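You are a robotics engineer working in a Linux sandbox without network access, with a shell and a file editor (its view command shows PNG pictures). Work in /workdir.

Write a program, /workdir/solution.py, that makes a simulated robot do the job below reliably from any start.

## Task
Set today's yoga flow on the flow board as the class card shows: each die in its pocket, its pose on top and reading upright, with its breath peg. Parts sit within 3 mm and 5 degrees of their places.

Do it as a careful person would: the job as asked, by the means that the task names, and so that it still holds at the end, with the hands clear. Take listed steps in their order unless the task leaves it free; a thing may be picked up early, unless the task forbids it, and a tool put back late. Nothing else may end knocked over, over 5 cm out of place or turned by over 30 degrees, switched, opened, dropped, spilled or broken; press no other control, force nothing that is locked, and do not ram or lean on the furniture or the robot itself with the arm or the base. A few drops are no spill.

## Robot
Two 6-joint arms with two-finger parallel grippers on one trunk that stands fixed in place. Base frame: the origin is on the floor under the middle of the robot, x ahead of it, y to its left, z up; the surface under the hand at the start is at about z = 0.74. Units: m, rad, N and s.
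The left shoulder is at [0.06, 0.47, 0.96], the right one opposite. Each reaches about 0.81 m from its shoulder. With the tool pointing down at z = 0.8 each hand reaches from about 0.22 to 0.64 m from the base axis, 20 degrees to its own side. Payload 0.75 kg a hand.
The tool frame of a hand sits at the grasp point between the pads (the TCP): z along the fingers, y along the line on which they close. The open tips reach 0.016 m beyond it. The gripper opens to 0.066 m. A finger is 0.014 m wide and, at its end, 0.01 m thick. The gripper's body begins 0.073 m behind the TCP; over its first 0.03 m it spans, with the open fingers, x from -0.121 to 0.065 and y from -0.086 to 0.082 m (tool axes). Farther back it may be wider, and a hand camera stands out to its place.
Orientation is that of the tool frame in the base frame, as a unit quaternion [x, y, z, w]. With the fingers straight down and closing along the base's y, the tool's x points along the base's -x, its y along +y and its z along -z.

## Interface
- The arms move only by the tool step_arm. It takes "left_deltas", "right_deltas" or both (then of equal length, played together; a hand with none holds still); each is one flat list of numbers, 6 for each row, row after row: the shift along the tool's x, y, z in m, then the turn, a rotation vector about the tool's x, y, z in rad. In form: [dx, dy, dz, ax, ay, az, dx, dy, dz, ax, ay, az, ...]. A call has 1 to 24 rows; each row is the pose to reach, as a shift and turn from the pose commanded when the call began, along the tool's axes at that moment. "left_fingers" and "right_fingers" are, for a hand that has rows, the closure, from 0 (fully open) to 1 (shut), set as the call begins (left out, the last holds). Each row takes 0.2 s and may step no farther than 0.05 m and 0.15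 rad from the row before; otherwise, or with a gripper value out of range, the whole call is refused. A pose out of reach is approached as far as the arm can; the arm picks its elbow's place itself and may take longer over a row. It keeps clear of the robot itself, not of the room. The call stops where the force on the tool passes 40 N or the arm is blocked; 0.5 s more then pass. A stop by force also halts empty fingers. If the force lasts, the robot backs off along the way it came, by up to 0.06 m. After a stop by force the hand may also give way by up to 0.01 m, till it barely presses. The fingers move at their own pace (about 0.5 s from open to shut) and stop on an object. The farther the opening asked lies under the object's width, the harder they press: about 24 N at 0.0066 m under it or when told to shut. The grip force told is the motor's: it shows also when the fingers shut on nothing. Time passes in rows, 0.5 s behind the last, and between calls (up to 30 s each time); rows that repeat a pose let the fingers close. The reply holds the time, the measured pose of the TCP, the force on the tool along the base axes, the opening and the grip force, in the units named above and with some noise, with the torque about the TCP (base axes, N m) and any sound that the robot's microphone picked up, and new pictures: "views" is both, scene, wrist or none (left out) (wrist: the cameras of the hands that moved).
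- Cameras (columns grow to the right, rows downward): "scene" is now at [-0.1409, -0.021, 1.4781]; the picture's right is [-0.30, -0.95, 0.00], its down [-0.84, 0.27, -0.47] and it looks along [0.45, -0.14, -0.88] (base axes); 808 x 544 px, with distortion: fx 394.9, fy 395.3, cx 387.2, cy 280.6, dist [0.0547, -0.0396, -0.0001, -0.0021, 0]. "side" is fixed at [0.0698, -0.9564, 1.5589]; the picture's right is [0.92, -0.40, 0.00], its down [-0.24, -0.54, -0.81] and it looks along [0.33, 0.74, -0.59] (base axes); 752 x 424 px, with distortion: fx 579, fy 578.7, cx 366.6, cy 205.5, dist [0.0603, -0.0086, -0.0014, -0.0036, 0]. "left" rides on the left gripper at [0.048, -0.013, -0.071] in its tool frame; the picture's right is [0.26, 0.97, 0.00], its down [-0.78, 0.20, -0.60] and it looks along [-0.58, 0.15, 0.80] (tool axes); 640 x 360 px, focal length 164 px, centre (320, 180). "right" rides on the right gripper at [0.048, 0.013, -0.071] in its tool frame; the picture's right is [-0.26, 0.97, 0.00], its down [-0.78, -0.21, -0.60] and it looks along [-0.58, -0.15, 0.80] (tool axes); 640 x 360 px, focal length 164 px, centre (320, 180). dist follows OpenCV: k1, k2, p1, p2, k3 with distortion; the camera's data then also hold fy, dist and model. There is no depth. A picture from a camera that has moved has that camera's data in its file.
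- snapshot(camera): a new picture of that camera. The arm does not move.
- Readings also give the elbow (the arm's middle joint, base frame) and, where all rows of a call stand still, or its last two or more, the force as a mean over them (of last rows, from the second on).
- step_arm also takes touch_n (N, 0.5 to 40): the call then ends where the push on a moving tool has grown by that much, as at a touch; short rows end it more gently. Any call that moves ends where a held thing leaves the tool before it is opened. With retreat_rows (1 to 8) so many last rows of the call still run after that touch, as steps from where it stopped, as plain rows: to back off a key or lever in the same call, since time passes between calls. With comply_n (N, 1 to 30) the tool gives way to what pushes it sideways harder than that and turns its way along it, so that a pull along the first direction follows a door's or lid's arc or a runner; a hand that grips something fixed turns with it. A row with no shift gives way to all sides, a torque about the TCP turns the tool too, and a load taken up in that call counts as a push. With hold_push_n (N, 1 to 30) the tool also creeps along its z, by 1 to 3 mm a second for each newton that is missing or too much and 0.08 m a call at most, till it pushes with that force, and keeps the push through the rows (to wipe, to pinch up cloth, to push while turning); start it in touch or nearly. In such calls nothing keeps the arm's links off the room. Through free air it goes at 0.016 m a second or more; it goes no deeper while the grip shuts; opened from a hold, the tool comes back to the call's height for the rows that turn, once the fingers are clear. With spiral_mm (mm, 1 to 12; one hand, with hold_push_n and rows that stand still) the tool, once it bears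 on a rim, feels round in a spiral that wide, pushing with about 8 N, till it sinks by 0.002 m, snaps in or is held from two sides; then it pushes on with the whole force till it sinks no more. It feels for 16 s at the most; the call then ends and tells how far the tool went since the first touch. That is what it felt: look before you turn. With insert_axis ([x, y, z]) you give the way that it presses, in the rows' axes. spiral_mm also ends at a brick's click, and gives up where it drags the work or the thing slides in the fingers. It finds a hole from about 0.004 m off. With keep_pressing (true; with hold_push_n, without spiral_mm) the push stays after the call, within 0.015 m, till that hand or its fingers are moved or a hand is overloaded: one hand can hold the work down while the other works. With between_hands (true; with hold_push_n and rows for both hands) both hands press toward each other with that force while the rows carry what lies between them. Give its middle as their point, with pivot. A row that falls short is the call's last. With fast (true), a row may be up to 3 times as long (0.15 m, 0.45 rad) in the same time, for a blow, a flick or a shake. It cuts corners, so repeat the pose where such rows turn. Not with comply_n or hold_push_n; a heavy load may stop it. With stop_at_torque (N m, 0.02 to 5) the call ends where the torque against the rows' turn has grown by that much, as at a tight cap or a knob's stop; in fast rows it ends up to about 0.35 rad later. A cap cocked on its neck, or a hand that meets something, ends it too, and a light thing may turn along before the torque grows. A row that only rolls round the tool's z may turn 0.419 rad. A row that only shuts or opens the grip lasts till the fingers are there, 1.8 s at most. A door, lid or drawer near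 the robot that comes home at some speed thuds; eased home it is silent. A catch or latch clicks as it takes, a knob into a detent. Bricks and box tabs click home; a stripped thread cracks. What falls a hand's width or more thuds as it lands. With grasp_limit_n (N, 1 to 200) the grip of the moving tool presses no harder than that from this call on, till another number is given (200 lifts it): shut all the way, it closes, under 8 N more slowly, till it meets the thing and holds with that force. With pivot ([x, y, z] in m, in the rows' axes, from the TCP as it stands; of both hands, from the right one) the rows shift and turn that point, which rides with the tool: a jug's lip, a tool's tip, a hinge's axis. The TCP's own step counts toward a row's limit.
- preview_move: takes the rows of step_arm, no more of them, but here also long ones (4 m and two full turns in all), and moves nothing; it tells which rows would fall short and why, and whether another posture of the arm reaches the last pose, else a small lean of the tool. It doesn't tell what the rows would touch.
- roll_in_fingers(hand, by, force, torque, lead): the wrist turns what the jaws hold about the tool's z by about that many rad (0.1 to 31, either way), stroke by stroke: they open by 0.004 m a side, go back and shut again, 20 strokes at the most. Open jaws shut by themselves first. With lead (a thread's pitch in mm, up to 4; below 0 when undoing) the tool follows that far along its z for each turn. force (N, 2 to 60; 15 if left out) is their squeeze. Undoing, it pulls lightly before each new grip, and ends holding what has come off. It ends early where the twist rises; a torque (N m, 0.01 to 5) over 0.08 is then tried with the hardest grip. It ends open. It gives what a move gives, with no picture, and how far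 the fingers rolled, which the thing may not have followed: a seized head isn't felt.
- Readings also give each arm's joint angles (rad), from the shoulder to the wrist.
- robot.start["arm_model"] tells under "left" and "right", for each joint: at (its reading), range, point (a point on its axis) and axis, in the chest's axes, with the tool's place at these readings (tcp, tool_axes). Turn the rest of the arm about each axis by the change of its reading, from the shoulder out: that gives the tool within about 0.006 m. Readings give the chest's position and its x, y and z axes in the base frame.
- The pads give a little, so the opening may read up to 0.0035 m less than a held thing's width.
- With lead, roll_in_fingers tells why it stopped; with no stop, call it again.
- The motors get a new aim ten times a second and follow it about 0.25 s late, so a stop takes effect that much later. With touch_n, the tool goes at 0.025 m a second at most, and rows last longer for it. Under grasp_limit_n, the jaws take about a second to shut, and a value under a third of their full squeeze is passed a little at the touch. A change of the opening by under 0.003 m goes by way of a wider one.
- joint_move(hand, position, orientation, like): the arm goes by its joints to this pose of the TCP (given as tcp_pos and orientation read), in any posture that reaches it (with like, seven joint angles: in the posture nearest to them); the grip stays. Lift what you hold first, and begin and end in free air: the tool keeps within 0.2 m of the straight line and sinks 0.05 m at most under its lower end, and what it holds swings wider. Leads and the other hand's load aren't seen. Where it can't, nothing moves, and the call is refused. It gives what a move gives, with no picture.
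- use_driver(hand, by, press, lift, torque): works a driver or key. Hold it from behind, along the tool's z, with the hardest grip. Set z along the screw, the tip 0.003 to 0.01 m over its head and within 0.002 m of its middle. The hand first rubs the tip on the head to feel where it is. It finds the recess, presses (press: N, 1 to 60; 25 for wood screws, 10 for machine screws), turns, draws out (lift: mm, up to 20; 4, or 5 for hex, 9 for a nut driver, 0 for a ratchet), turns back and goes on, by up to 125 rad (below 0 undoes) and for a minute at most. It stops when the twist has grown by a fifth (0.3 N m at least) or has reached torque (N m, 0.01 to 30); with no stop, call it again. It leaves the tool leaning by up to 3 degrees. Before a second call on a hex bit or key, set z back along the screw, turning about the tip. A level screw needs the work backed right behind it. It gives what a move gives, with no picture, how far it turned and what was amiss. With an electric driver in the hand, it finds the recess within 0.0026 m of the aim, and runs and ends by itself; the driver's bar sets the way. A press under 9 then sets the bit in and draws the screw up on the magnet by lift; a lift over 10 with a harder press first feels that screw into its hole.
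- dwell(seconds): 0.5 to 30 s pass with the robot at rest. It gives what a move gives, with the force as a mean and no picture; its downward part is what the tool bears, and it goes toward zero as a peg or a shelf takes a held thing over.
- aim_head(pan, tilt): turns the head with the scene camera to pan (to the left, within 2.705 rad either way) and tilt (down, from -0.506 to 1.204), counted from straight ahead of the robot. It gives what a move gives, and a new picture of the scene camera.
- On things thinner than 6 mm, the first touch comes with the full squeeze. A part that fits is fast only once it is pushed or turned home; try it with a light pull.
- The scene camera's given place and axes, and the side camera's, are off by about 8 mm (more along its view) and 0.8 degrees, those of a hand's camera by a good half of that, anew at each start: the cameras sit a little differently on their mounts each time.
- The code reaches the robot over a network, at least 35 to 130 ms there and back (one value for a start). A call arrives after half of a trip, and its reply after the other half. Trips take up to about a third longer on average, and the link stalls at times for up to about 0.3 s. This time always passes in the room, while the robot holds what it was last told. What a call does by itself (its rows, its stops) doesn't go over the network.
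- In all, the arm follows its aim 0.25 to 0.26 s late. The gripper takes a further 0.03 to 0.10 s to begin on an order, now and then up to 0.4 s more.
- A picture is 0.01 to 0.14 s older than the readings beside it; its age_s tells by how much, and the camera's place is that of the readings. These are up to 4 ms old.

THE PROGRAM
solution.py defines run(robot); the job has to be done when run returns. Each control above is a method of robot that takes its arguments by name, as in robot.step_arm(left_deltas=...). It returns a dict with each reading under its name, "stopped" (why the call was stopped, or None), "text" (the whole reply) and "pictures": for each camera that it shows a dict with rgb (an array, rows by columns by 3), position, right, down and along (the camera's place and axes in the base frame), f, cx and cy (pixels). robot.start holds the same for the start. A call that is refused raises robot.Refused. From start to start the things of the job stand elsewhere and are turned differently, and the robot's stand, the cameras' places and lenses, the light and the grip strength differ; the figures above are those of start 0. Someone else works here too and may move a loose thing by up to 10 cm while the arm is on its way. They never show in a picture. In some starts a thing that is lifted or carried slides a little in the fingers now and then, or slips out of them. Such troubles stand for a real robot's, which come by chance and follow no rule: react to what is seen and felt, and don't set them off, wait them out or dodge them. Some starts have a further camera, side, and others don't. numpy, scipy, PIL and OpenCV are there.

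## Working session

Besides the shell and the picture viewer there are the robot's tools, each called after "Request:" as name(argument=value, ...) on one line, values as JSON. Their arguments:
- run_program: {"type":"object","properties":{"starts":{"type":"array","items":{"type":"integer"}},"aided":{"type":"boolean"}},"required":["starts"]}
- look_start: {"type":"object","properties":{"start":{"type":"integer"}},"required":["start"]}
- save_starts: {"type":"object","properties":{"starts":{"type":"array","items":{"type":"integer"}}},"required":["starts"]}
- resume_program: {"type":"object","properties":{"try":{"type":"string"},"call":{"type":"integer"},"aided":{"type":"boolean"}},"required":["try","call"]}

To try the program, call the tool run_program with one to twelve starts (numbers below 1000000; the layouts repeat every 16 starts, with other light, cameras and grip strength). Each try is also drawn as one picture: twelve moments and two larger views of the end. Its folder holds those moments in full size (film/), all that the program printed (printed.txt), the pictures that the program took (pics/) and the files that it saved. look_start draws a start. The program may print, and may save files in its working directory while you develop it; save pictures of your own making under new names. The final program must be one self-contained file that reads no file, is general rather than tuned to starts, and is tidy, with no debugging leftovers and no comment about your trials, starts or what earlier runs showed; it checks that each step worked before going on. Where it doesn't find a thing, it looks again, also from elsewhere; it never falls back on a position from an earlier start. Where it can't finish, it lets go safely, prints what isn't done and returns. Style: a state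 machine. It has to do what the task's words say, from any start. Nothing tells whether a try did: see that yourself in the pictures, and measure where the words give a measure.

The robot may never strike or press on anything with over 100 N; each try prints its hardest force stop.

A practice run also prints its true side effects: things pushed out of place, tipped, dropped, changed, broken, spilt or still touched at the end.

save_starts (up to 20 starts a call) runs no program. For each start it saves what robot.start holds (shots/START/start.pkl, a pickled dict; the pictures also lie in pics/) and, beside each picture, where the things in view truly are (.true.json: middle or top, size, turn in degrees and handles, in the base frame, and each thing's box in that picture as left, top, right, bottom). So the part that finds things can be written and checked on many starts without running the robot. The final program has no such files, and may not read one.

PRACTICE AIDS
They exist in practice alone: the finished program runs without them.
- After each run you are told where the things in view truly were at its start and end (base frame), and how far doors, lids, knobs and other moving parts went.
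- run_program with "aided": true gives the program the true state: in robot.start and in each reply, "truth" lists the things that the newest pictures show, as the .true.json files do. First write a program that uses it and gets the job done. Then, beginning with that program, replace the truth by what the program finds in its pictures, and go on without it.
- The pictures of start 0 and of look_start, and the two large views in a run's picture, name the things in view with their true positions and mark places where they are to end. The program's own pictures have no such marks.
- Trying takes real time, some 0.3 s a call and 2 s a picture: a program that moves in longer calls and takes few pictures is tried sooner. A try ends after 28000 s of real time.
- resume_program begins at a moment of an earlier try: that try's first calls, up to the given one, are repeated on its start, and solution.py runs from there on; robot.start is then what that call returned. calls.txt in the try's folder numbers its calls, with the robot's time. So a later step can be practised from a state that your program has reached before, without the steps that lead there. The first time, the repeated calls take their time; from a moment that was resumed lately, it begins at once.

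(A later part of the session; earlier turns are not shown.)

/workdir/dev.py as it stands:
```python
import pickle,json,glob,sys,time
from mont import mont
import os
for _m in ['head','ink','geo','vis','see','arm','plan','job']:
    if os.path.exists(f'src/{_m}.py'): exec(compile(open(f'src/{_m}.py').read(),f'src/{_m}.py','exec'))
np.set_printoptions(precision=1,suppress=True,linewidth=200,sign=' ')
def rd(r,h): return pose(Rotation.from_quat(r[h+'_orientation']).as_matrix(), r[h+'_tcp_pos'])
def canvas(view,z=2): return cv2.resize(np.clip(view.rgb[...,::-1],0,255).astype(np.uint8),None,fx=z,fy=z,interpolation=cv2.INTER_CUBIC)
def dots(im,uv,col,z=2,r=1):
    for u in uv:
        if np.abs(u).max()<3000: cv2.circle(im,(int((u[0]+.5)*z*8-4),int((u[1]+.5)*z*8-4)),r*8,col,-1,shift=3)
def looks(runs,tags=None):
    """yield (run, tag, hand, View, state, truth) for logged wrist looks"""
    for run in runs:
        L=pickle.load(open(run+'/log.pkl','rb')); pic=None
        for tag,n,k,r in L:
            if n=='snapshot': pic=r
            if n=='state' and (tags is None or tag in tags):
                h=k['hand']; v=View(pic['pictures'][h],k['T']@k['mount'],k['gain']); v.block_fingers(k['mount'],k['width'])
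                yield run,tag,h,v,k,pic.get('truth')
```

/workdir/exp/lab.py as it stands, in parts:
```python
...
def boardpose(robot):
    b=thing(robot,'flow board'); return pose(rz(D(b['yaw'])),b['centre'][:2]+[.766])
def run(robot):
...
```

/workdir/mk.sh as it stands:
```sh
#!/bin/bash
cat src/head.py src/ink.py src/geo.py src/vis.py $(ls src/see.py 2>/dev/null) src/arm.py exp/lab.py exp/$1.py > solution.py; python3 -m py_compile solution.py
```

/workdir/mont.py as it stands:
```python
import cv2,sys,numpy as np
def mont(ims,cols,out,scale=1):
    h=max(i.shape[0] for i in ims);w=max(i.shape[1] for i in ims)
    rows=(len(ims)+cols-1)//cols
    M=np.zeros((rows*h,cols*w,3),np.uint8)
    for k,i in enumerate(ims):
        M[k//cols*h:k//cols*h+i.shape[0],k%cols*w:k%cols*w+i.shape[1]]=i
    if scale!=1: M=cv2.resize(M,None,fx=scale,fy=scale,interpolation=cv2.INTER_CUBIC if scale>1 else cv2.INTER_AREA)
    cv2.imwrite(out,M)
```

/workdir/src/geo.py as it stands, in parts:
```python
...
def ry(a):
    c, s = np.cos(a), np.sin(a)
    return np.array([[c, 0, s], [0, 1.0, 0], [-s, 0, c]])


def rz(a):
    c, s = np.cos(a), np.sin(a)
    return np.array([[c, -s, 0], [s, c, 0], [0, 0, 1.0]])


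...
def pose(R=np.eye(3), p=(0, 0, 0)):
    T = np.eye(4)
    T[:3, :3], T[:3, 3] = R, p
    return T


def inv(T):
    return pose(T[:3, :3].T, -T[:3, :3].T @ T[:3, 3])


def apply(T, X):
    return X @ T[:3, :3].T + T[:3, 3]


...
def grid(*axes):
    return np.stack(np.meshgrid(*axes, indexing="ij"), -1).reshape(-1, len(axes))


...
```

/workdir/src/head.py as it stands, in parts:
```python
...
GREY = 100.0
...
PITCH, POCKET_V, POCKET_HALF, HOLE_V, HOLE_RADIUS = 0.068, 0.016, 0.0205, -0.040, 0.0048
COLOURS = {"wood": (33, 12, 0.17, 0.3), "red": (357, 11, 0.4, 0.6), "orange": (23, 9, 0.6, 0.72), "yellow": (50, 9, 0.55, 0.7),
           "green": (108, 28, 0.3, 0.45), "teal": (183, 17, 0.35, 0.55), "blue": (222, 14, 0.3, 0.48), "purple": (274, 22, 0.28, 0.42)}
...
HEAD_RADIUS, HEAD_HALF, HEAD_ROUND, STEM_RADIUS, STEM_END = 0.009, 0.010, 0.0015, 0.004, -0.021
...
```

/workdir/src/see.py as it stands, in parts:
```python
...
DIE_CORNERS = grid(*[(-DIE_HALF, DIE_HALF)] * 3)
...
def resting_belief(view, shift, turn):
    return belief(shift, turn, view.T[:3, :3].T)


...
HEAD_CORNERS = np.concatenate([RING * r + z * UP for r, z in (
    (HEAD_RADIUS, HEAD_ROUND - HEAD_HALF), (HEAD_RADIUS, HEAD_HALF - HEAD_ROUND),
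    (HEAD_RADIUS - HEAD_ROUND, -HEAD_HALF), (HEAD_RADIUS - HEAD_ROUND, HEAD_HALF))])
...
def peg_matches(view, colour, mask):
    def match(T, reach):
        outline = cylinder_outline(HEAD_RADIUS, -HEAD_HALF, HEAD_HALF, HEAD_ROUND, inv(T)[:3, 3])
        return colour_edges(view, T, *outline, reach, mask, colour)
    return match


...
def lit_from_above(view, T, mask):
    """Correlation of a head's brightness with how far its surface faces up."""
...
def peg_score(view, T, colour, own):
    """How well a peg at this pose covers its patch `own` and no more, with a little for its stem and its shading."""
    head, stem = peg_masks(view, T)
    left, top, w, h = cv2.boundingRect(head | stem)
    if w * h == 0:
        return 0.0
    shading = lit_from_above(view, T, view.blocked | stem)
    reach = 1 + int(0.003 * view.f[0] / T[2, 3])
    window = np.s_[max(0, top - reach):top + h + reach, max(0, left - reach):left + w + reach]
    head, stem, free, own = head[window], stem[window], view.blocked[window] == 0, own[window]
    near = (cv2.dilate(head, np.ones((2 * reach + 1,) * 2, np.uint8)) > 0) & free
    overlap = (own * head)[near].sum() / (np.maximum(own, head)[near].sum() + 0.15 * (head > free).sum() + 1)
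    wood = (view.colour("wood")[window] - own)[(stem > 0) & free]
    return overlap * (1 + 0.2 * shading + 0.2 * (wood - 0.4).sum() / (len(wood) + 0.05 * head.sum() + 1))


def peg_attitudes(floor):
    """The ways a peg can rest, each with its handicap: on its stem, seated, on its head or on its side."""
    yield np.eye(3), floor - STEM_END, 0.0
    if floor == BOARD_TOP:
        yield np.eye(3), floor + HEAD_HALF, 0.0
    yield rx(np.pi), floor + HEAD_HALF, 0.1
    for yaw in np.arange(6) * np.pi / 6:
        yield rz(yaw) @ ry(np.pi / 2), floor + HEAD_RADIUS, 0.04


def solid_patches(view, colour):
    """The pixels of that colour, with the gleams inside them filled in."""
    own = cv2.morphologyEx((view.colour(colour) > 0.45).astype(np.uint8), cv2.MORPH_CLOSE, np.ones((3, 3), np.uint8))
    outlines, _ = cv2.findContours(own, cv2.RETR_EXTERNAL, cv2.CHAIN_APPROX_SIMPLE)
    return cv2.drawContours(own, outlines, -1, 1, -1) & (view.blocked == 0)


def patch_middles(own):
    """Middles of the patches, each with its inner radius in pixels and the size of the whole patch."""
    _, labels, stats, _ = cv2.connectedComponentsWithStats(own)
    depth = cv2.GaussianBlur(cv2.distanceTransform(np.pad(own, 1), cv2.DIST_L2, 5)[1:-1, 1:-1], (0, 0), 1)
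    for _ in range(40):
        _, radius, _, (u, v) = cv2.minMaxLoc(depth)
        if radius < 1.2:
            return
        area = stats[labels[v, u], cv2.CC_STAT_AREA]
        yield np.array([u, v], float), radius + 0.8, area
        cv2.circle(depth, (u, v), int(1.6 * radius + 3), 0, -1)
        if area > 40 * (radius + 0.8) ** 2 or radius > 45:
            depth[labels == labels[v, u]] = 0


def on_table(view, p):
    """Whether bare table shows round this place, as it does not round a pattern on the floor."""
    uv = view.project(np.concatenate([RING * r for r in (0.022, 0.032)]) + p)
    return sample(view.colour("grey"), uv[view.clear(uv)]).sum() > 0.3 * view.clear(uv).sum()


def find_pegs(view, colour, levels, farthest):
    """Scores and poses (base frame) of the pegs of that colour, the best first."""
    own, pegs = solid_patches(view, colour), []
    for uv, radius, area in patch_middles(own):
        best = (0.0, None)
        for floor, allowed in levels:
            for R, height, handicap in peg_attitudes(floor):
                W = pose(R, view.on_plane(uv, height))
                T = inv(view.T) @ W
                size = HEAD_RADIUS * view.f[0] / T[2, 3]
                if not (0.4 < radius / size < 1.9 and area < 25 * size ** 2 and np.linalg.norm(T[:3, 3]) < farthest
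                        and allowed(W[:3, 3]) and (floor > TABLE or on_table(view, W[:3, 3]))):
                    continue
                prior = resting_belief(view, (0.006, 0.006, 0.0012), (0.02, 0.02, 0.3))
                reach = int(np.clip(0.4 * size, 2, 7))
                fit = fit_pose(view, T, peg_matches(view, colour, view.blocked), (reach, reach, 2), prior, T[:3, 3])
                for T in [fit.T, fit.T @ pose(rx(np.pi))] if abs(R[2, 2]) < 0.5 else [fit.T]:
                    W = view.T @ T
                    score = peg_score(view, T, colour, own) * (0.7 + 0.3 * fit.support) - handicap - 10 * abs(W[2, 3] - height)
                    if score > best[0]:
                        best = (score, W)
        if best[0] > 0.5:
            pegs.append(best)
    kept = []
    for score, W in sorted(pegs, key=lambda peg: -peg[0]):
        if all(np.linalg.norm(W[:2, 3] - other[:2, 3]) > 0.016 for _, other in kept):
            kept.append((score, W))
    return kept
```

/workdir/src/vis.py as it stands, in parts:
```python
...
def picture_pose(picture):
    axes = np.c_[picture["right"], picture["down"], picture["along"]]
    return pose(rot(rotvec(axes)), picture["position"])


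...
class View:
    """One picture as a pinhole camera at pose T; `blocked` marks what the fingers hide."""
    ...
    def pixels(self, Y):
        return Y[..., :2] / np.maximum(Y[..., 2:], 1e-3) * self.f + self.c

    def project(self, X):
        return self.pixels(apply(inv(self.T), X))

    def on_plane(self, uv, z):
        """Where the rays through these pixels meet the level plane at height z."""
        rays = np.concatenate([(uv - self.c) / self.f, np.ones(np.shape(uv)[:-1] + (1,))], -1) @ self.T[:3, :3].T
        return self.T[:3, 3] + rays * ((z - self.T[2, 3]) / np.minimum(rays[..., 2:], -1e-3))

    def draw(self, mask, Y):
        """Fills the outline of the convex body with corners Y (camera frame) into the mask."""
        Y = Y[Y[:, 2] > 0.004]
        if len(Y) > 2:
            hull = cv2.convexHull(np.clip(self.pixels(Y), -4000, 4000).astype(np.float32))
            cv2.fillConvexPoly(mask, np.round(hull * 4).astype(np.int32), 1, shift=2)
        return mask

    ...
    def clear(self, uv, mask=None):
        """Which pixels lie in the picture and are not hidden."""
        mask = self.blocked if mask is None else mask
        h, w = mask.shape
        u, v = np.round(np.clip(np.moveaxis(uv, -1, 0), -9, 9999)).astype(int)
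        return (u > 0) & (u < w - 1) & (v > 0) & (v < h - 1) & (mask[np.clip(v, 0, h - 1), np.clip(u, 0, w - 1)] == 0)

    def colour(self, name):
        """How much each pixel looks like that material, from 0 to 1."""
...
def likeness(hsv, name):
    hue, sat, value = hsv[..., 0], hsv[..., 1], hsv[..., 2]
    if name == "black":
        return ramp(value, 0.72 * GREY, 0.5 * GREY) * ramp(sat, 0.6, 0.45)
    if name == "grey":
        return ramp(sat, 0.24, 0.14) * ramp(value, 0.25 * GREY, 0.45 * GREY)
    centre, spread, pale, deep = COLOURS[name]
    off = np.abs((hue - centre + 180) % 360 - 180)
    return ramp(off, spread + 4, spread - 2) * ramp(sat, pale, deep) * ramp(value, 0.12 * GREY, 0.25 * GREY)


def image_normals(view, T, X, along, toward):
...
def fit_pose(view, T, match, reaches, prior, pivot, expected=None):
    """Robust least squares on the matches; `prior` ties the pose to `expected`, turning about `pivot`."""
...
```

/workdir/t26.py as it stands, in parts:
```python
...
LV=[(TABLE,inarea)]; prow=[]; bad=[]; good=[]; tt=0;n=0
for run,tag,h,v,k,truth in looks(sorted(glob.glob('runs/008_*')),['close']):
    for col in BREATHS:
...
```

View /workdir/v/a.png

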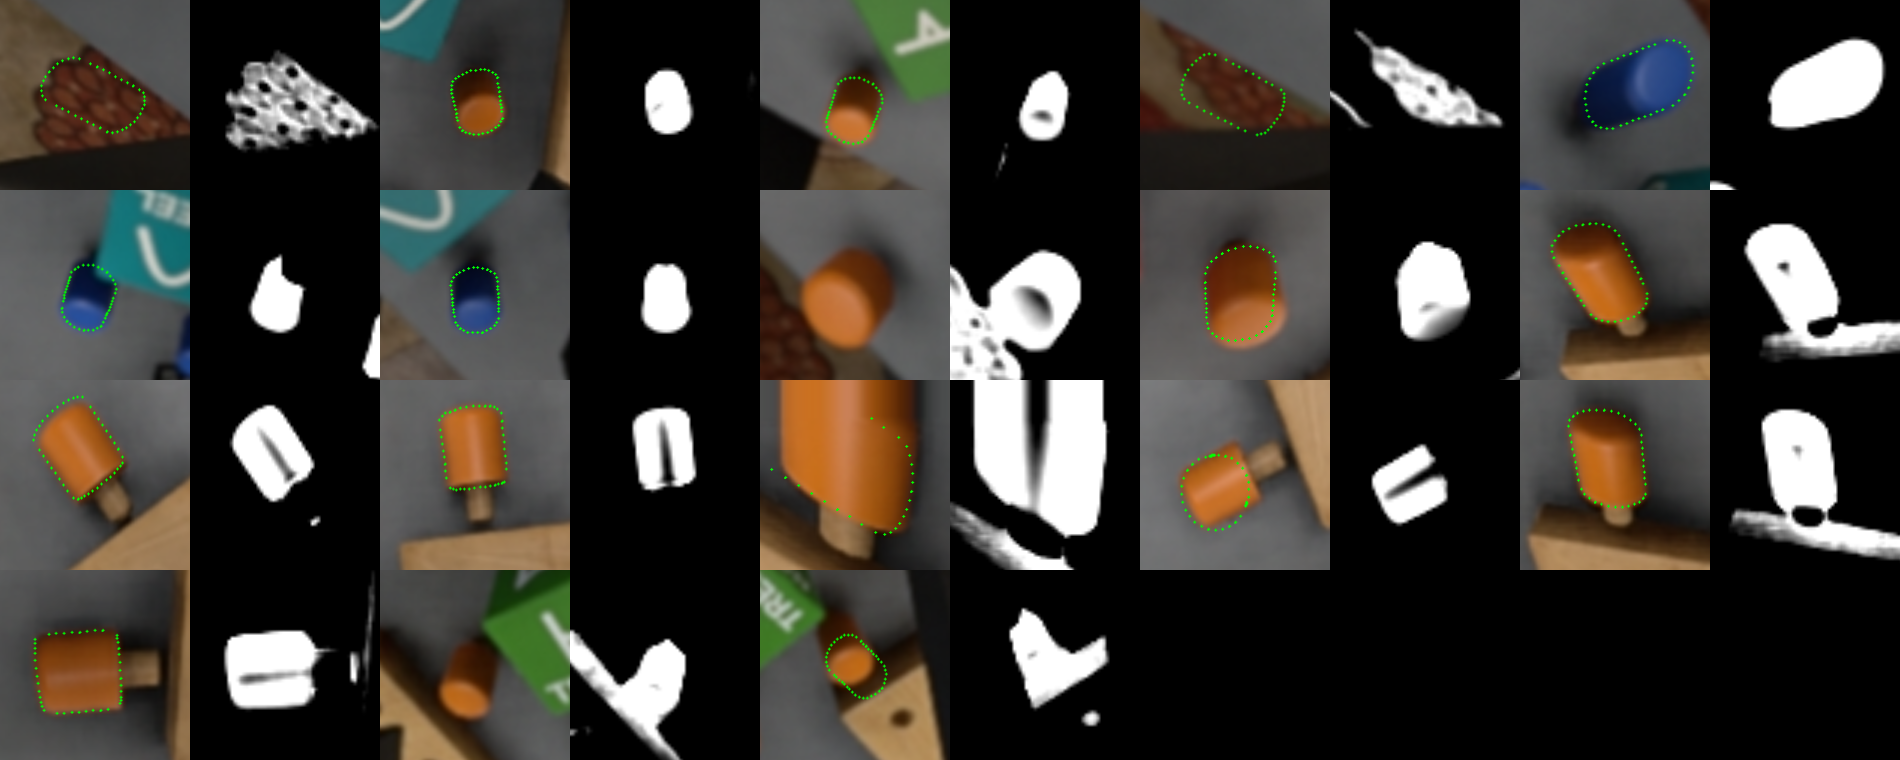

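```bash
cd /workdir; cat > t27.py <<'E'
from dev import *
S={'peg':[],'wood':[]}
for run,tag,h,v,k,truth in looks(sorted(glob.glob('runs/008_*')),['close']):
    v.colour('wood'); hsv=v.maps['hsv']; Ti=inv(v.T); other=v.blocked.copy()
    for t in truth:
        if 'die' in t['name'] or 'breath' in t['name']: v.draw(other,apply(Ti,np.array(t['centre'])+DIE_CORNERS*(1.5 if 'die' in t['name'] else 1)))
    for t in truth:
        c=np.array(t['centre']); Y=apply(Ti,c)
        if t['name'].startswith('orange breath') and np.linalg.norm(Y)<.2 and Y[2]>.05:
            W=pose(p=c+[0,0,.006]) if t['tilt']<45 else pose(rz(np.radians(t['yaw']+90))@ry(np.pi/2),c)@pose(p=[0,0,.0055])
            m=v.draw(np.zeros_like(v.blocked),apply(Ti@W,HEAD_CORNERS*.62))&(v.blocked==0); S['peg'].append(hsv[m>0])
        if t['name'] in('peg holder','flow board'):
            W=pose(rz(np.radians(t['yaw'])),c); C=apply(Ti@W,grid(*[(-s/2+.003,s/2-.003) for s in t['size']]))
            if C[:,2].min()>.02: m=v.draw(np.zeros_like(v.blocked),C)&(other==0); S['wood'].append(hsv[m>0][::5])
ims=[]
for ax,(lo,hi) in ((1,(0,1)),(2,(0,260))):
    im=np.zeros((500,600,3))
    for ch,n in ((2,'peg'),(1,'wood')):
        P=np.concatenate(S[n]); H,_,_=np.histogram2d(P[:,ax],P[:,0],(100,120),((lo,hi),(0,60))); H=np.log1p(H/H.sum()*3e4); im[...,ch]=cv2.resize(H/H.max()*255,(600,500),interpolation=0)[::-1]
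    im=im.astype(np.uint8)
    for x in range(0,60,5): cv2.putText(im,str(x),(x*10,495),0,.4,(255,255,255)); im[:,x*10]=60
    im[::50]=60; ims.append(im)
im=np.zeros((500,600,3))
for ch,n in ((2,'peg'),(1,'wood')):
    P=np.concatenate(S[n]); P=P[(P[:,0]<31)&(P[:,0]>12)]; H,_,_=np.histogram2d(P[:,1],P[:,2],(100,120),((0,1),(0,240))); H=np.log1p(H/H.sum()*3e4); im[...,ch]=cv2.resize(H/H.max()*255,(600,500),interpolation=0)[::-1]
im=im.astype(np.uint8); im[::50]=60; im[:,::50]=60; ims.append(im)
mont(ims,3,'v/a.png',1)
E
python3 t27.py
```

```text
(no output)
```

View /workdir/v/a.png

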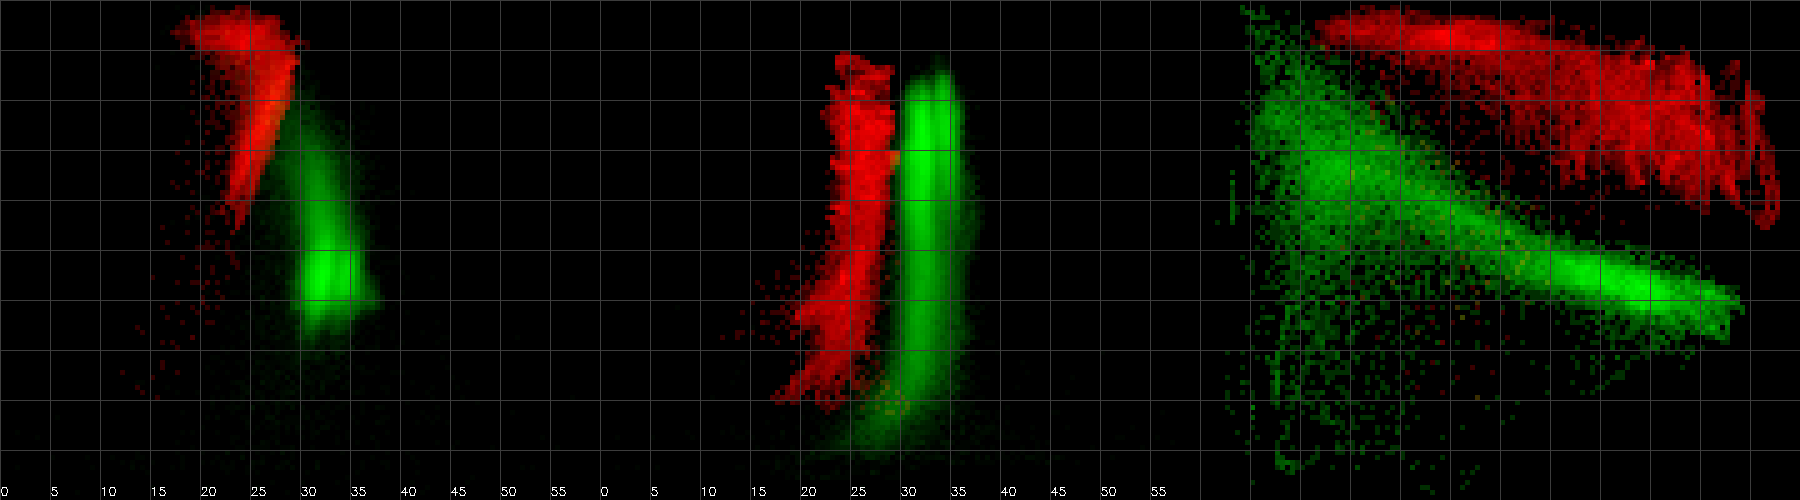

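```bash
cd /workdir; python3 - <<'E'
s=open('src/vis.py').read()
s=s.replace('''    off = np.abs((hue - centre + 180) % 360 - 180)
''','''    off = np.abs((hue - centre + 180) % 360 - 180)
    if name == "orange":
        sat = sat - np.interp(value / GREY, (0.4, 1.2, 2.0), (0.92, 0.7, 0.53)) + 0.02 * np.clip(29 - hue, -6, 4)
''')
open('src/vis.py','w').write(s)
s=open('src/head.py').read()
s=s.replace('"orange": (23, 9, 0.6, 0.72)','"orange": (24, 9, -0.02, 0.07)')
open('src/head.py','w').write(s)
E
python3 t26.py; cat > t28.py <<'E'
from dev import *
ims=[]
for run,tag,h,v,k,truth in looks(['runs/008_start19','runs/008_start20'],['close']):
    for t in truth:
        if 'breath' not in t['name']: continue
        col=t['name'].split()[0]; c=np.array(t['centre']); Y=apply(inv(v.T),c); d=np.linalg.norm(Y)
        if d>.2 or Y[2]<.03 or v.clear(v.pixels(apply(inv(v.T),c+HEAD_CORNERS+[0,0,.006]))).mean()<.9: continue
        T=inv(v.T)@pose(p=c+[0,0,.006]); own=solid_patches(v,col)
        f=fit_pose(v,T,peg_matches(v,col,v.blocked),(4,4,2),resting_belief(v,(.006,.006,.01),(.02,.02,.3)),T[:3,3])
        print(col,'d %.2f'%d,'score %.2f shade %.2f sup %.2f'%(peg_score(v,f.T,col,own),lit_from_above(v,f.T,v.blocked),f.support),((v.T@f.T)[:3,3]-c-[0,0,.006])*1e3)
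E
python3 t28.py
```

```text
peg 17 orange d 0.17 s 0.95 err 4.6 tilt 0/0 -104.0 -110.0 BAD
peg 19 orange d 0.19 s 0.90 err 18.8 tilt 90/0 23.0 -118.0 BAD
peg 19 blue d 0.19 s 0.90 err 16.6 tilt 90/0 -29.0 -165.0 BAD
peg 19 blue d 0.19 s 0.80 err 21.4 tilt 90/0 93.0 -165.0 BAD
peg 19 orange d 0.17 s 0.85 err 16.6 tilt 90/0 56.0 -118.0 BAD
peg 19 blue d 0.19 s 0.89 err 17.8 tilt 89/0 61.0 -165.0 BAD
peg 23 orange d 0.18 s 1.07 err 2.4 tilt 89/90 -90.0 -180.0 
peg 23 orange d 0.16 s 0.81 err 4.8 tilt 0/90 125.0 -180.0 BAD
peg 23 orange d 0.16 s 0.97 err 1.7 tilt 89/90 -90.0 -180.0 
peg 23 orange d 0.17 s 1.19 err 1.2 tilt 90/90 -89.0 -180.0 
peg 23 orange d 0.17 s 0.98 err 0.6 tilt 89/90 -89.0 -180.0 
peg 23 orange d 0.18 s 1.06 err 1.4 tilt 89/90 -90.0 -180.0 
peg 23 orange d 0.14 s 1.07 err 1.9 tilt 90/90 -89.0 -180.0 
peg 25 orange d 0.20 s 0.82 err 5.0 tilt 0/0 167.0 134.0 BAD
false peg 25 orange 0.68 [349.7  -0.1 748.9]
89 [  77.5   89.3  102. ] [ 1.6  4. ] 0.20811783969402314
orange d 0.19 score 0.94 shade 0.95 sup 0.95 [-1.9 -1.6 -1.6]
blue d 0.17 score 1.10 shade 0.95 sup 1.00 [-2.9  1.7 -5.2]
blue d 0.19 score 1.08 shade 0.95 sup 0.98 [-3.8  1.6 -4.7]
blue d 0.17 score 1.02 shade 0.96 sup 1.00 [-0.9  0.3 -0.8]
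blue d 0.16 score 1.05 shade 0.97 sup 0.98 [-0.7 -1.1  0.9]
blue d 0.16 score 1.13 shade 0.94 sup 0.91 [-0.2 -1.7 -5.7]
blue d 0.16 score 1.10 shade 0.93 sup 1.00 [-1.5 -1.8 -6.6]
blue d 0.19 score 0.81 shade 0.87 sup 0.75 [-0.9 -1.8 -2.3]
orange d 0.17 score 0.91 shade 0.96 sup 0.95 [-2.7 -4.3 -5.2]
blue d 0.16 score 1.09 shade 0.96 sup 0.98 [-0.9 -0.7 -1.9]
orange d 0.17 score 0.98 shade 0.95 sup 0.91 [-0.8 -0.9 -0.5]
blue d 0.18 score 1.02 shade 0.96 sup 0.98 [-1.6 -0.9 -0.6]
blue d 0.19 score 0.98 shade 0.94 sup 1.00 [-2.1 -2.3 -2.7]
blue d 0.18 score 1.10 shade 0.95 sup 0.98 [-3.   1.5 -5.5]
orange d 0.16 score 0.97 shade 0.49 sup 0.96 [-0.3  3.  -2.4]
orange d 0.16 score 1.03 shade 0.96 sup 1.00 [ 1.3  4.5 -2. ]
orange d 0.15 score 1.04 shade 0.92 sup 0.98 [-1.6  1.3 -1.4]
orange d 0.16 score 0.97 shade 0.94 sup 0.98 [ 0.5  3.6 -1.8]
orange d 0.16 score 0.96 shade 0.96 sup 0.98 [ 0.6  0.8 -0.9]
orange d 0.20 score 0.96 shade 0.91 sup 0.98 [-2.9 -0.2 -2.1]
blue d 0.19 score 1.03 shade 0.94 sup 1.00 [ 3.4  1.4 -0.5]
```

```bash
cd /workdir; python3 - <<'E'
s=open('src/see.py').read()
s=s.replace("(0.006, 0.006, 0.0012), (0.02, 0.02, 0.3))","(0.006, 0.006, 0.003), (0.02, 0.02, 0.3))").replace("- handicap - 10 * abs(W[2, 3] - height)","- handicap - ((W[2, 3] - height) / 0.025) ** 2")
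s=s.replace("1 + 0.2 * shading","0.9 + 0.3 * shading")
open('src/see.py','w').write(s)
E
python3 t26.py
```

```text
peg 17 orange d 0.16 s 1.04 err 5.0 tilt 0/0 -172.0 -110.0 BAD
peg 17 orange d 0.17 s 0.96 err 4.8 tilt 0/0 -127.0 -110.0 BAD
peg 19 orange d 0.19 s 0.90 err 19.1 tilt 90/0 23.0 -118.0 BAD
peg 19 blue d 0.19 s 0.89 err 17.0 tilt 90/0 -30.0 -165.0 BAD
peg 19 blue d 0.19 s 0.81 err 21.9 tilt 90/0 94.0 -165.0 BAD
false peg 19 blue 0.69 [ 369.8  118.   748.1]
peg 19 orange d 0.17 s 0.84 err 16.9 tilt 90/0 58.0 -118.0 BAD
peg 19 blue d 0.19 s 0.88 err 18.2 tilt 89/0 61.0 -165.0 BAD
peg 20 orange d 0.16 s 1.02 err 4.8 tilt 0/0 -71.0 -7.0 BAD
peg 23 orange d 0.18 s 1.06 err 2.2 tilt 89/90 -90.0 -180.0 
peg 23 orange d 0.16 s 0.94 err 1.8 tilt 89/90 -90.0 -180.0 
peg 23 orange d 0.16 s 0.96 err 2.2 tilt 89/90 -89.0 -180.0 
peg 23 orange d 0.17 s 1.16 err 1.3 tilt 90/90 -89.0 -180.0 
peg 23 orange d 0.17 s 0.99 err 0.7 tilt 89/90 -89.0 -180.0 
peg 23 orange d 0.18 s 1.05 err 1.4 tilt 89/90 -89.0 -180.0 
peg 23 orange d 0.14 s 1.08 err 1.9 tilt 90/90 -89.0 -180.0 
peg 25 orange d 0.20 s 0.87 err 5.6 tilt 0/0 -149.0 134.0 BAD
false peg 25 orange 0.66 [349.4  -0.8 748.3]
89 [  82.3   88.5  102.3] [ 1.6  4.3] 0.16186782866716384
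```

View /workdir/v/a.png

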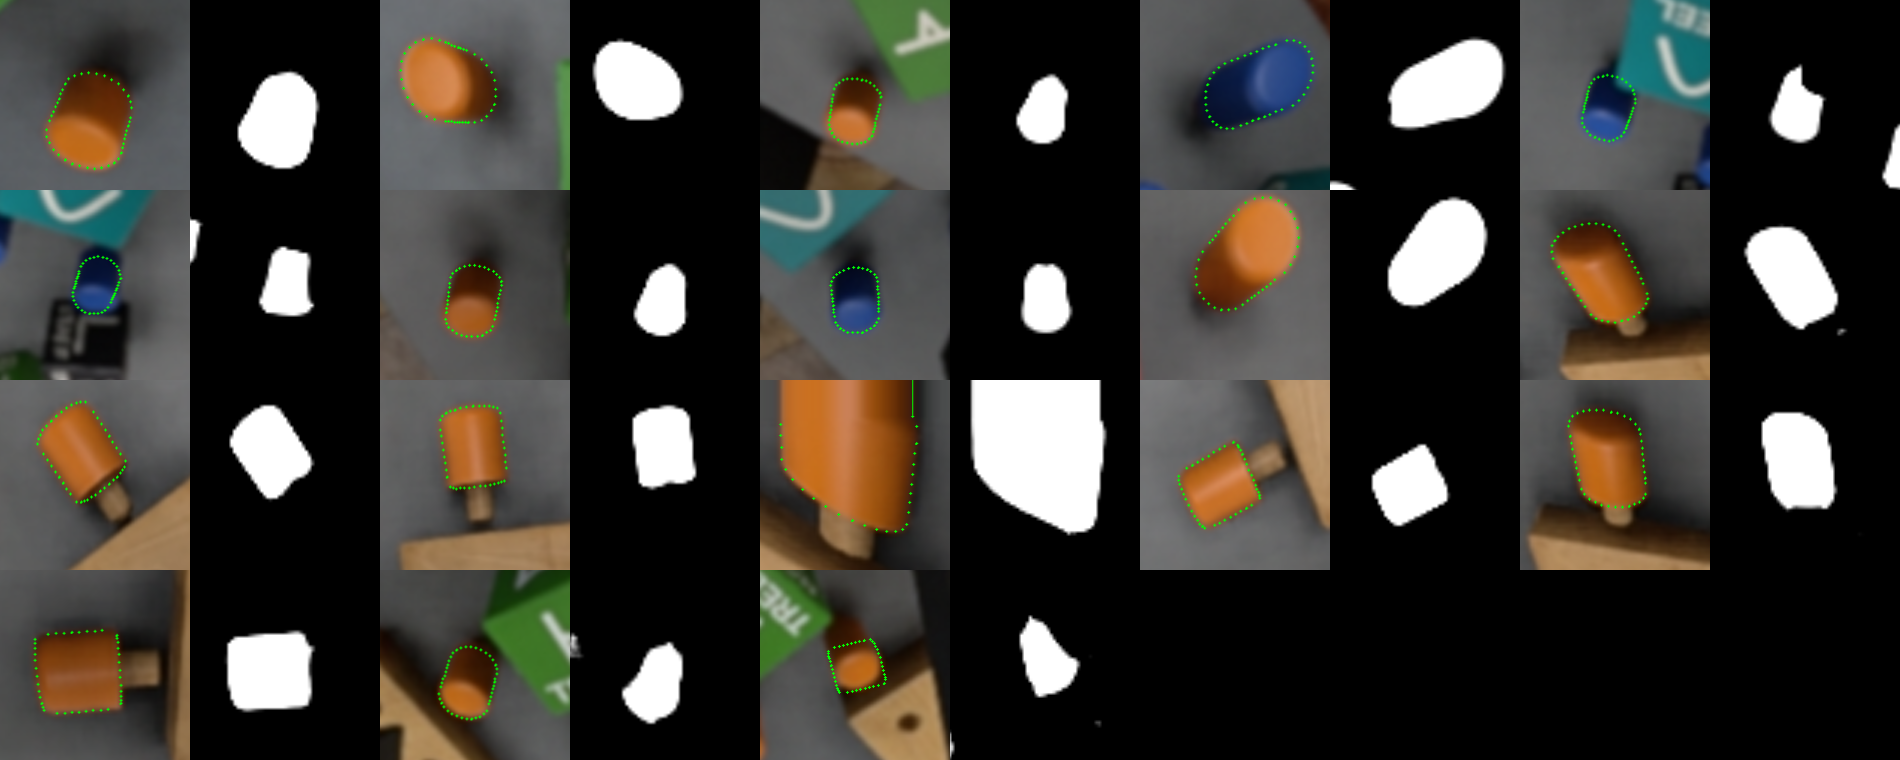

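```bash
cd /workdir; cat > t28.py <<'E'
from dev import *
ims=[]
for run,tag,h,v,k,truth in looks(['runs/008_start19'],['close']):
    for t in truth:
        if 'breath' not in t['name']: continue
        col=t['name'].split()[0]; c=np.array(t['centre']); Y=apply(inv(v.T),c); d=np.linalg.norm(Y)
        if d>.2 or Y[2]<.03 or v.clear(v.pixels(apply(inv(v.T),c+HEAD_CORNERS+[0,0,.006]))).mean()<.9: continue
        own=solid_patches(v,col); uv,rad,area=min(patch_middles(own),key=lambda m:np.linalg.norm(m[0]-v.project(c)))
        W=pose(p=v.on_plane(uv,.761)); T=inv(v.T)@W; size=HEAD_RADIUS*v.f[0]/T[2,3]; reach = int(np.clip(0.4 * size, 2, 7))
        f=fit_pose(v,T,peg_matches(v,col,v.blocked),(reach,reach,2),resting_belief(v,(.006,.006,.003),(.02,.02,.3)),T[:3,3])
        print(col,'d %.2f'%d,rad/size,area/size**2,on_table(v,W[:3,3]),reach,'score %.2f shade %.2f sup %.2f'%(peg_score(v,f.T,col,own),lit_from_above(v,f.T,v.blocked),f.support),((v.T@f.T)[:3,3]-c-[0,0,.006])*1e3,(W[:3,3]-c)*1e3)
E
python3 t28.py
```

```text
orange d 0.19 0.9606976707029352 4.250991577619411 True 3 score 0.72 shade 0.62 sup 0.48 [-5.6 -2.9 -0.9] [-4.9 -2.5  6. ]
blue d 0.17 1.0704005833361019 5.0954881578298785 True 4 score 1.08 shade 0.95 sup 0.95 [-1.4  0.1 -1.2] [-2.7  1.9  6. ]
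blue d 0.19 0.6035722758920473 6.611270593439807 True 4 score 0.57 shade 0.64 sup 0.18 [ 8.1 -3.9  0.2] [ 9.3 -4.   6. ]
blue d 0.17 1.074393122767716 5.5720649232751045 True 4 score 1.02 shade 0.96 sup 1.00 [-0.9  0.5 -0.9] [-0.2  4.5  6. ]
blue d 0.16 1.3542526679830154 7.2338285601228645 True 5 score 1.05 shade 0.97 sup 0.95 [-0.8 -0.4  0.2] [-1.4  1.3  6. ]
blue d 0.16 1.0444435973886819 4.3584956505956285 True 4 score 1.04 shade 0.93 sup 0.93 [-0.9 -0.7 -0.4] [-0.3 -1.2  6. ]
blue d 0.16 1.148492207396497 4.869572203406584 True 4 score 1.01 shade 0.92 sup 0.84 [-0.2 -0.5 -0.1] [-0.6 -0.4  6. ]
blue d 0.19 0.993226756506722 4.298940111470801 True 3 score 0.65 shade 0.52 sup 0.48 [-0.5 -7.2  0. ] [-0.9 -4.1  6. ]
orange d 0.17 0.9220896239946335 3.9299987823259377 True 3 score 0.73 shade 0.77 sup 0.50 [-2.7 -4.4 -1. ] [-2.3 -4.   6. ]
blue d 0.16 1.111402637353234 7.465976917504342 True 5 score 1.08 shade 0.96 sup 0.98 [-0.1 -1.4 -0.2] [-1.7 -0.2  6. ]
orange d 0.17 1.1754708499161284 5.568676782970433 True 4 score 0.99 shade 0.95 sup 0.91 [-0.9 -0.9 -0.3] [-2.7 -0.4  6. ]
blue d 0.18 1.1100528492585484 5.30971453669885 True 3 score 1.03 shade 0.96 sup 1.00 [-1.6 -2.1 -2. ] [-1.8 -3.8  6. ]
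blue d 0.19 0.9652621610123439 4.681056165932845 True 3 score 0.67 shade 0.74 sup 0.45 [-3.6 -5.  -0.5] [-2.7 -4.5  6. ]
blue d 0.18 1.0600893011847299 4.844431430750049 True 3 score 1.07 shade 0.95 sup 1.00 [-1.8  0.6 -2.7] [-2.3  1.1  6. ]
```

```bash
cd /workdir; python3 - <<'E'
s=open('src/see.py').read()
s=s.replace('''        area = stats[labels[v, u], cv2.CC_STAT_AREA]
        yield np.array([u, v], float), radius + 0.8, area
        cv2.circle(depth, (u, v), int(1.6 * radius + 3), 0, -1)
        if area > 40 * (radius + 0.8) ** 2 or radius > 45:
            depth[labels == labels[v, u]] = 0
''','''        patch = np.argwhere(labels == labels[v, u])
        radius += 0.8
        yield patch[np.linalg.norm(patch - [v, u], axis=1) < 3 * radius].mean(0)[::-1], radius, len(patch)
        cv2.circle(depth, (u, v), int(1.6 * radius + 2), 0, -1)
        if not 9 * radius ** 2 < len(patch) < 40 * radius ** 2:
            depth[tuple(patch.T)] = 0
''').replace("    _, labels, stats, _ = cv2.connectedComponentsWithStats(own)\n","    labels = cv2.connectedComponents(own)[1]\n").replace("(reach, reach, 2), prior","(reach + 1, reach, 2, 2), prior")
open('src/see.py','w').write(s)
E
python3 t26.py
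```

```text
peg 17 orange d 0.17 s 0.98 err 4.7 tilt 0/0 -126.0 -110.0 BAD
peg 19 orange d 0.19 s 0.95 err 18.0 tilt 90/0 14.0 -118.0 BAD
peg 19 blue d 0.19 s 0.82 err 21.1 tilt 90/0 96.0 -165.0 BAD
peg 19 blue d 0.19 s 0.95 err 16.6 tilt 90/0 59.0 -165.0 BAD
peg 23 orange d 0.18 s 1.06 err 2.5 tilt 89/90 -90.0 -180.0 
peg 23 orange d 0.16 s 0.81 err 2.8 tilt 89/90 -90.0 -180.0 
peg 23 orange d 0.16 s 0.94 err 2.2 tilt 89/90 -89.0 -180.0 
peg 23 orange d 0.17 s 1.19 err 1.4 tilt 90/90 -89.0 -180.0 
peg 23 orange d 0.17 s 0.99 err 0.8 tilt 89/90 -89.0 -180.0 
peg 23 orange d 0.18 s 1.04 err 1.6 tilt 89/90 -90.0 -180.0 
peg 23 orange d 0.14 s 1.06 err 1.9 tilt 90/90 -89.0 -180.0 
89 [  81.8   89.2  102.1] [ 1.5  3.5] 0.16448063850402833
```

```bash
cd /workdir; sed -i 's/(reach,reach,2)/(reach+1,reach,2,2)/' t28.py; python3 t28.py | cut -c1-200
```

```text
orange d 0.19 0.9481743758616807 4.140885271566758 True 3 score 0.91 shade 0.95 sup 0.98 [-0.7 -1.2 -0.2] [-1.8 -1.5  6. ]
blue d 0.17 1.0686024787128479 5.078383299308877 True 4 score 1.07 shade 0.95 sup 0.98 [-1.  -0.3 -0.3] [-2.   0.5  6. ]
blue d 0.19 1.084077824019747 6.544455260297637 True 4 score 1.06 shade 0.94 sup 0.86 [-0.4 -0.4 -0.1] [-1.8  0.2  6. ]
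blue d 0.17 1.0490109836331696 5.311898886128496 True 4 score 1.02 shade 0.96 sup 0.93 [-1.2 -0.4 -0.1] [-1.4  0.1  6. ]
blue d 0.16 1.3504029285385253 7.1927597500181 True 5 score 1.05 shade 0.97 sup 0.93 [-0.7 -0.9  0.6] [-1.3  0.6  6. ]
blue d 0.16 1.0420767591720965 4.338764253709159 True 4 score 1.04 shade 0.93 sup 0.93 [-0.9 -0.6 -0.3] [-0.6 -0.9  6. ]
blue d 0.16 1.1485324019898406 4.869913057089826 True 4 score 1.02 shade 0.92 sup 0.86 [-0.3 -0.6 -0.5] [-1.  -0.6  6. ]
blue d 0.19 0.9817256104841495 4.199956722957105 True 3 score 0.79 shade 0.87 sup 0.80 [-1.4  0.2 -0.8] [-1.7 -1.9  6. ]
orange d 0.17 0.9163590194792067 3.881302244442043 True 3 score 0.85 shade 0.96 sup 0.98 [-0.5 -1.  -0.2] [-1.3 -2.   6. ]
blue d 0.16 1.1096282061069542 7.442156050580739 True 6 score 1.08 shade 0.96 sup 0.95 [-0.  -1.5  0.1] [-1.1 -0.   6. ]
orange d 0.17 1.173678747987068 5.551709915578024 True 4 score 0.98 shade 0.95 sup 0.84 [-0.7 -0.9 -0.1] [-2.4 -0.3  6. ]
blue d 0.18 1.098019356703092 5.195218929158569 True 3 score 1.02 shade 0.96 sup 0.93 [-1.5 -0.9 -0.4] [-1.3 -1.2  6. ]
blue d 0.19 0.9491887117980243 4.526457195629399 True 3 score 0.94 shade 0.94 sup 0.91 [-0.9 -0.4 -0. ] [-1.  -0.8  6. ]
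blue d 0.18 1.059506479166934 4.839106096074079 True 3 score 1.04 shade 0.95 sup 0.98 [-1.  -0.2 -0.2] [-1.8  0.5  6. ]
```

```bash
cd /workdir; sed -i 's/floor + HEAD_RADIUS, 0.04/floor + HEAD_RADIUS, 0.12/; s/floor + HEAD_HALF, 0.1$/floor + HEAD_HALF, 0.2/; s/0.2 \* (wood - 0.4)/0.3 * (wood - 0.4)/' src/see.py; python3 t26.py
```

```text
peg 17 orange d 0.17 s 0.98 err 4.7 tilt 0/0 -126.0 -110.0 BAD
peg 19 blue d 0.19 s 0.73 err 21.1 tilt 90/0 96.0 -165.0 BAD
peg 23 orange d 0.18 s 1.01 err 2.5 tilt 89/90 -90.0 -180.0 
peg 23 orange d 0.16 s 0.76 err 2.8 tilt 89/90 -90.0 -180.0 
peg 23 orange d 0.16 s 0.90 err 2.2 tilt 89/90 -89.0 -180.0 
peg 23 orange d 0.17 s 1.15 err 1.4 tilt 90/90 -89.0 -180.0 
peg 23 orange d 0.17 s 0.94 err 0.8 tilt 89/90 -89.0 -180.0 
peg 23 orange d 0.18 s 0.99 err 1.6 tilt 89/90 -90.0 -180.0 
peg 23 orange d 0.14 s 1.02 err 1.9 tilt 90/90 -89.0 -180.0 
89 [  79.5   89.2  101.3] [ 1.5  3.4] 0.182735113799572
```

```bash
cd /workdir; cat >> dev.py <<'E'
def surveys(runs):
    for run in runs:
        L=pickle.load(open(run+'/log.pkl','rb'))
        for tag,n,k,r in L:
            if n=='aim_head': yield run,r['pictures']['scene'],r.get('truth')
E
python3 - <<'E'
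from dev import *
ims=[];cards=[]
for run,p,truth in surveys(sorted(glob.glob('runs/008_*'))):
    v=View(p,picture_pose(p)); ims.append(canvas(v,1)); cards.append(canvas(v,3)[:560,600:1900])
mont(ims[:1]+ims[3:5]+ims[7:],2,'v/a.png',1); mont(cards[1:3],1,'v/b.png',1)
E
```

```text
(no output)
```

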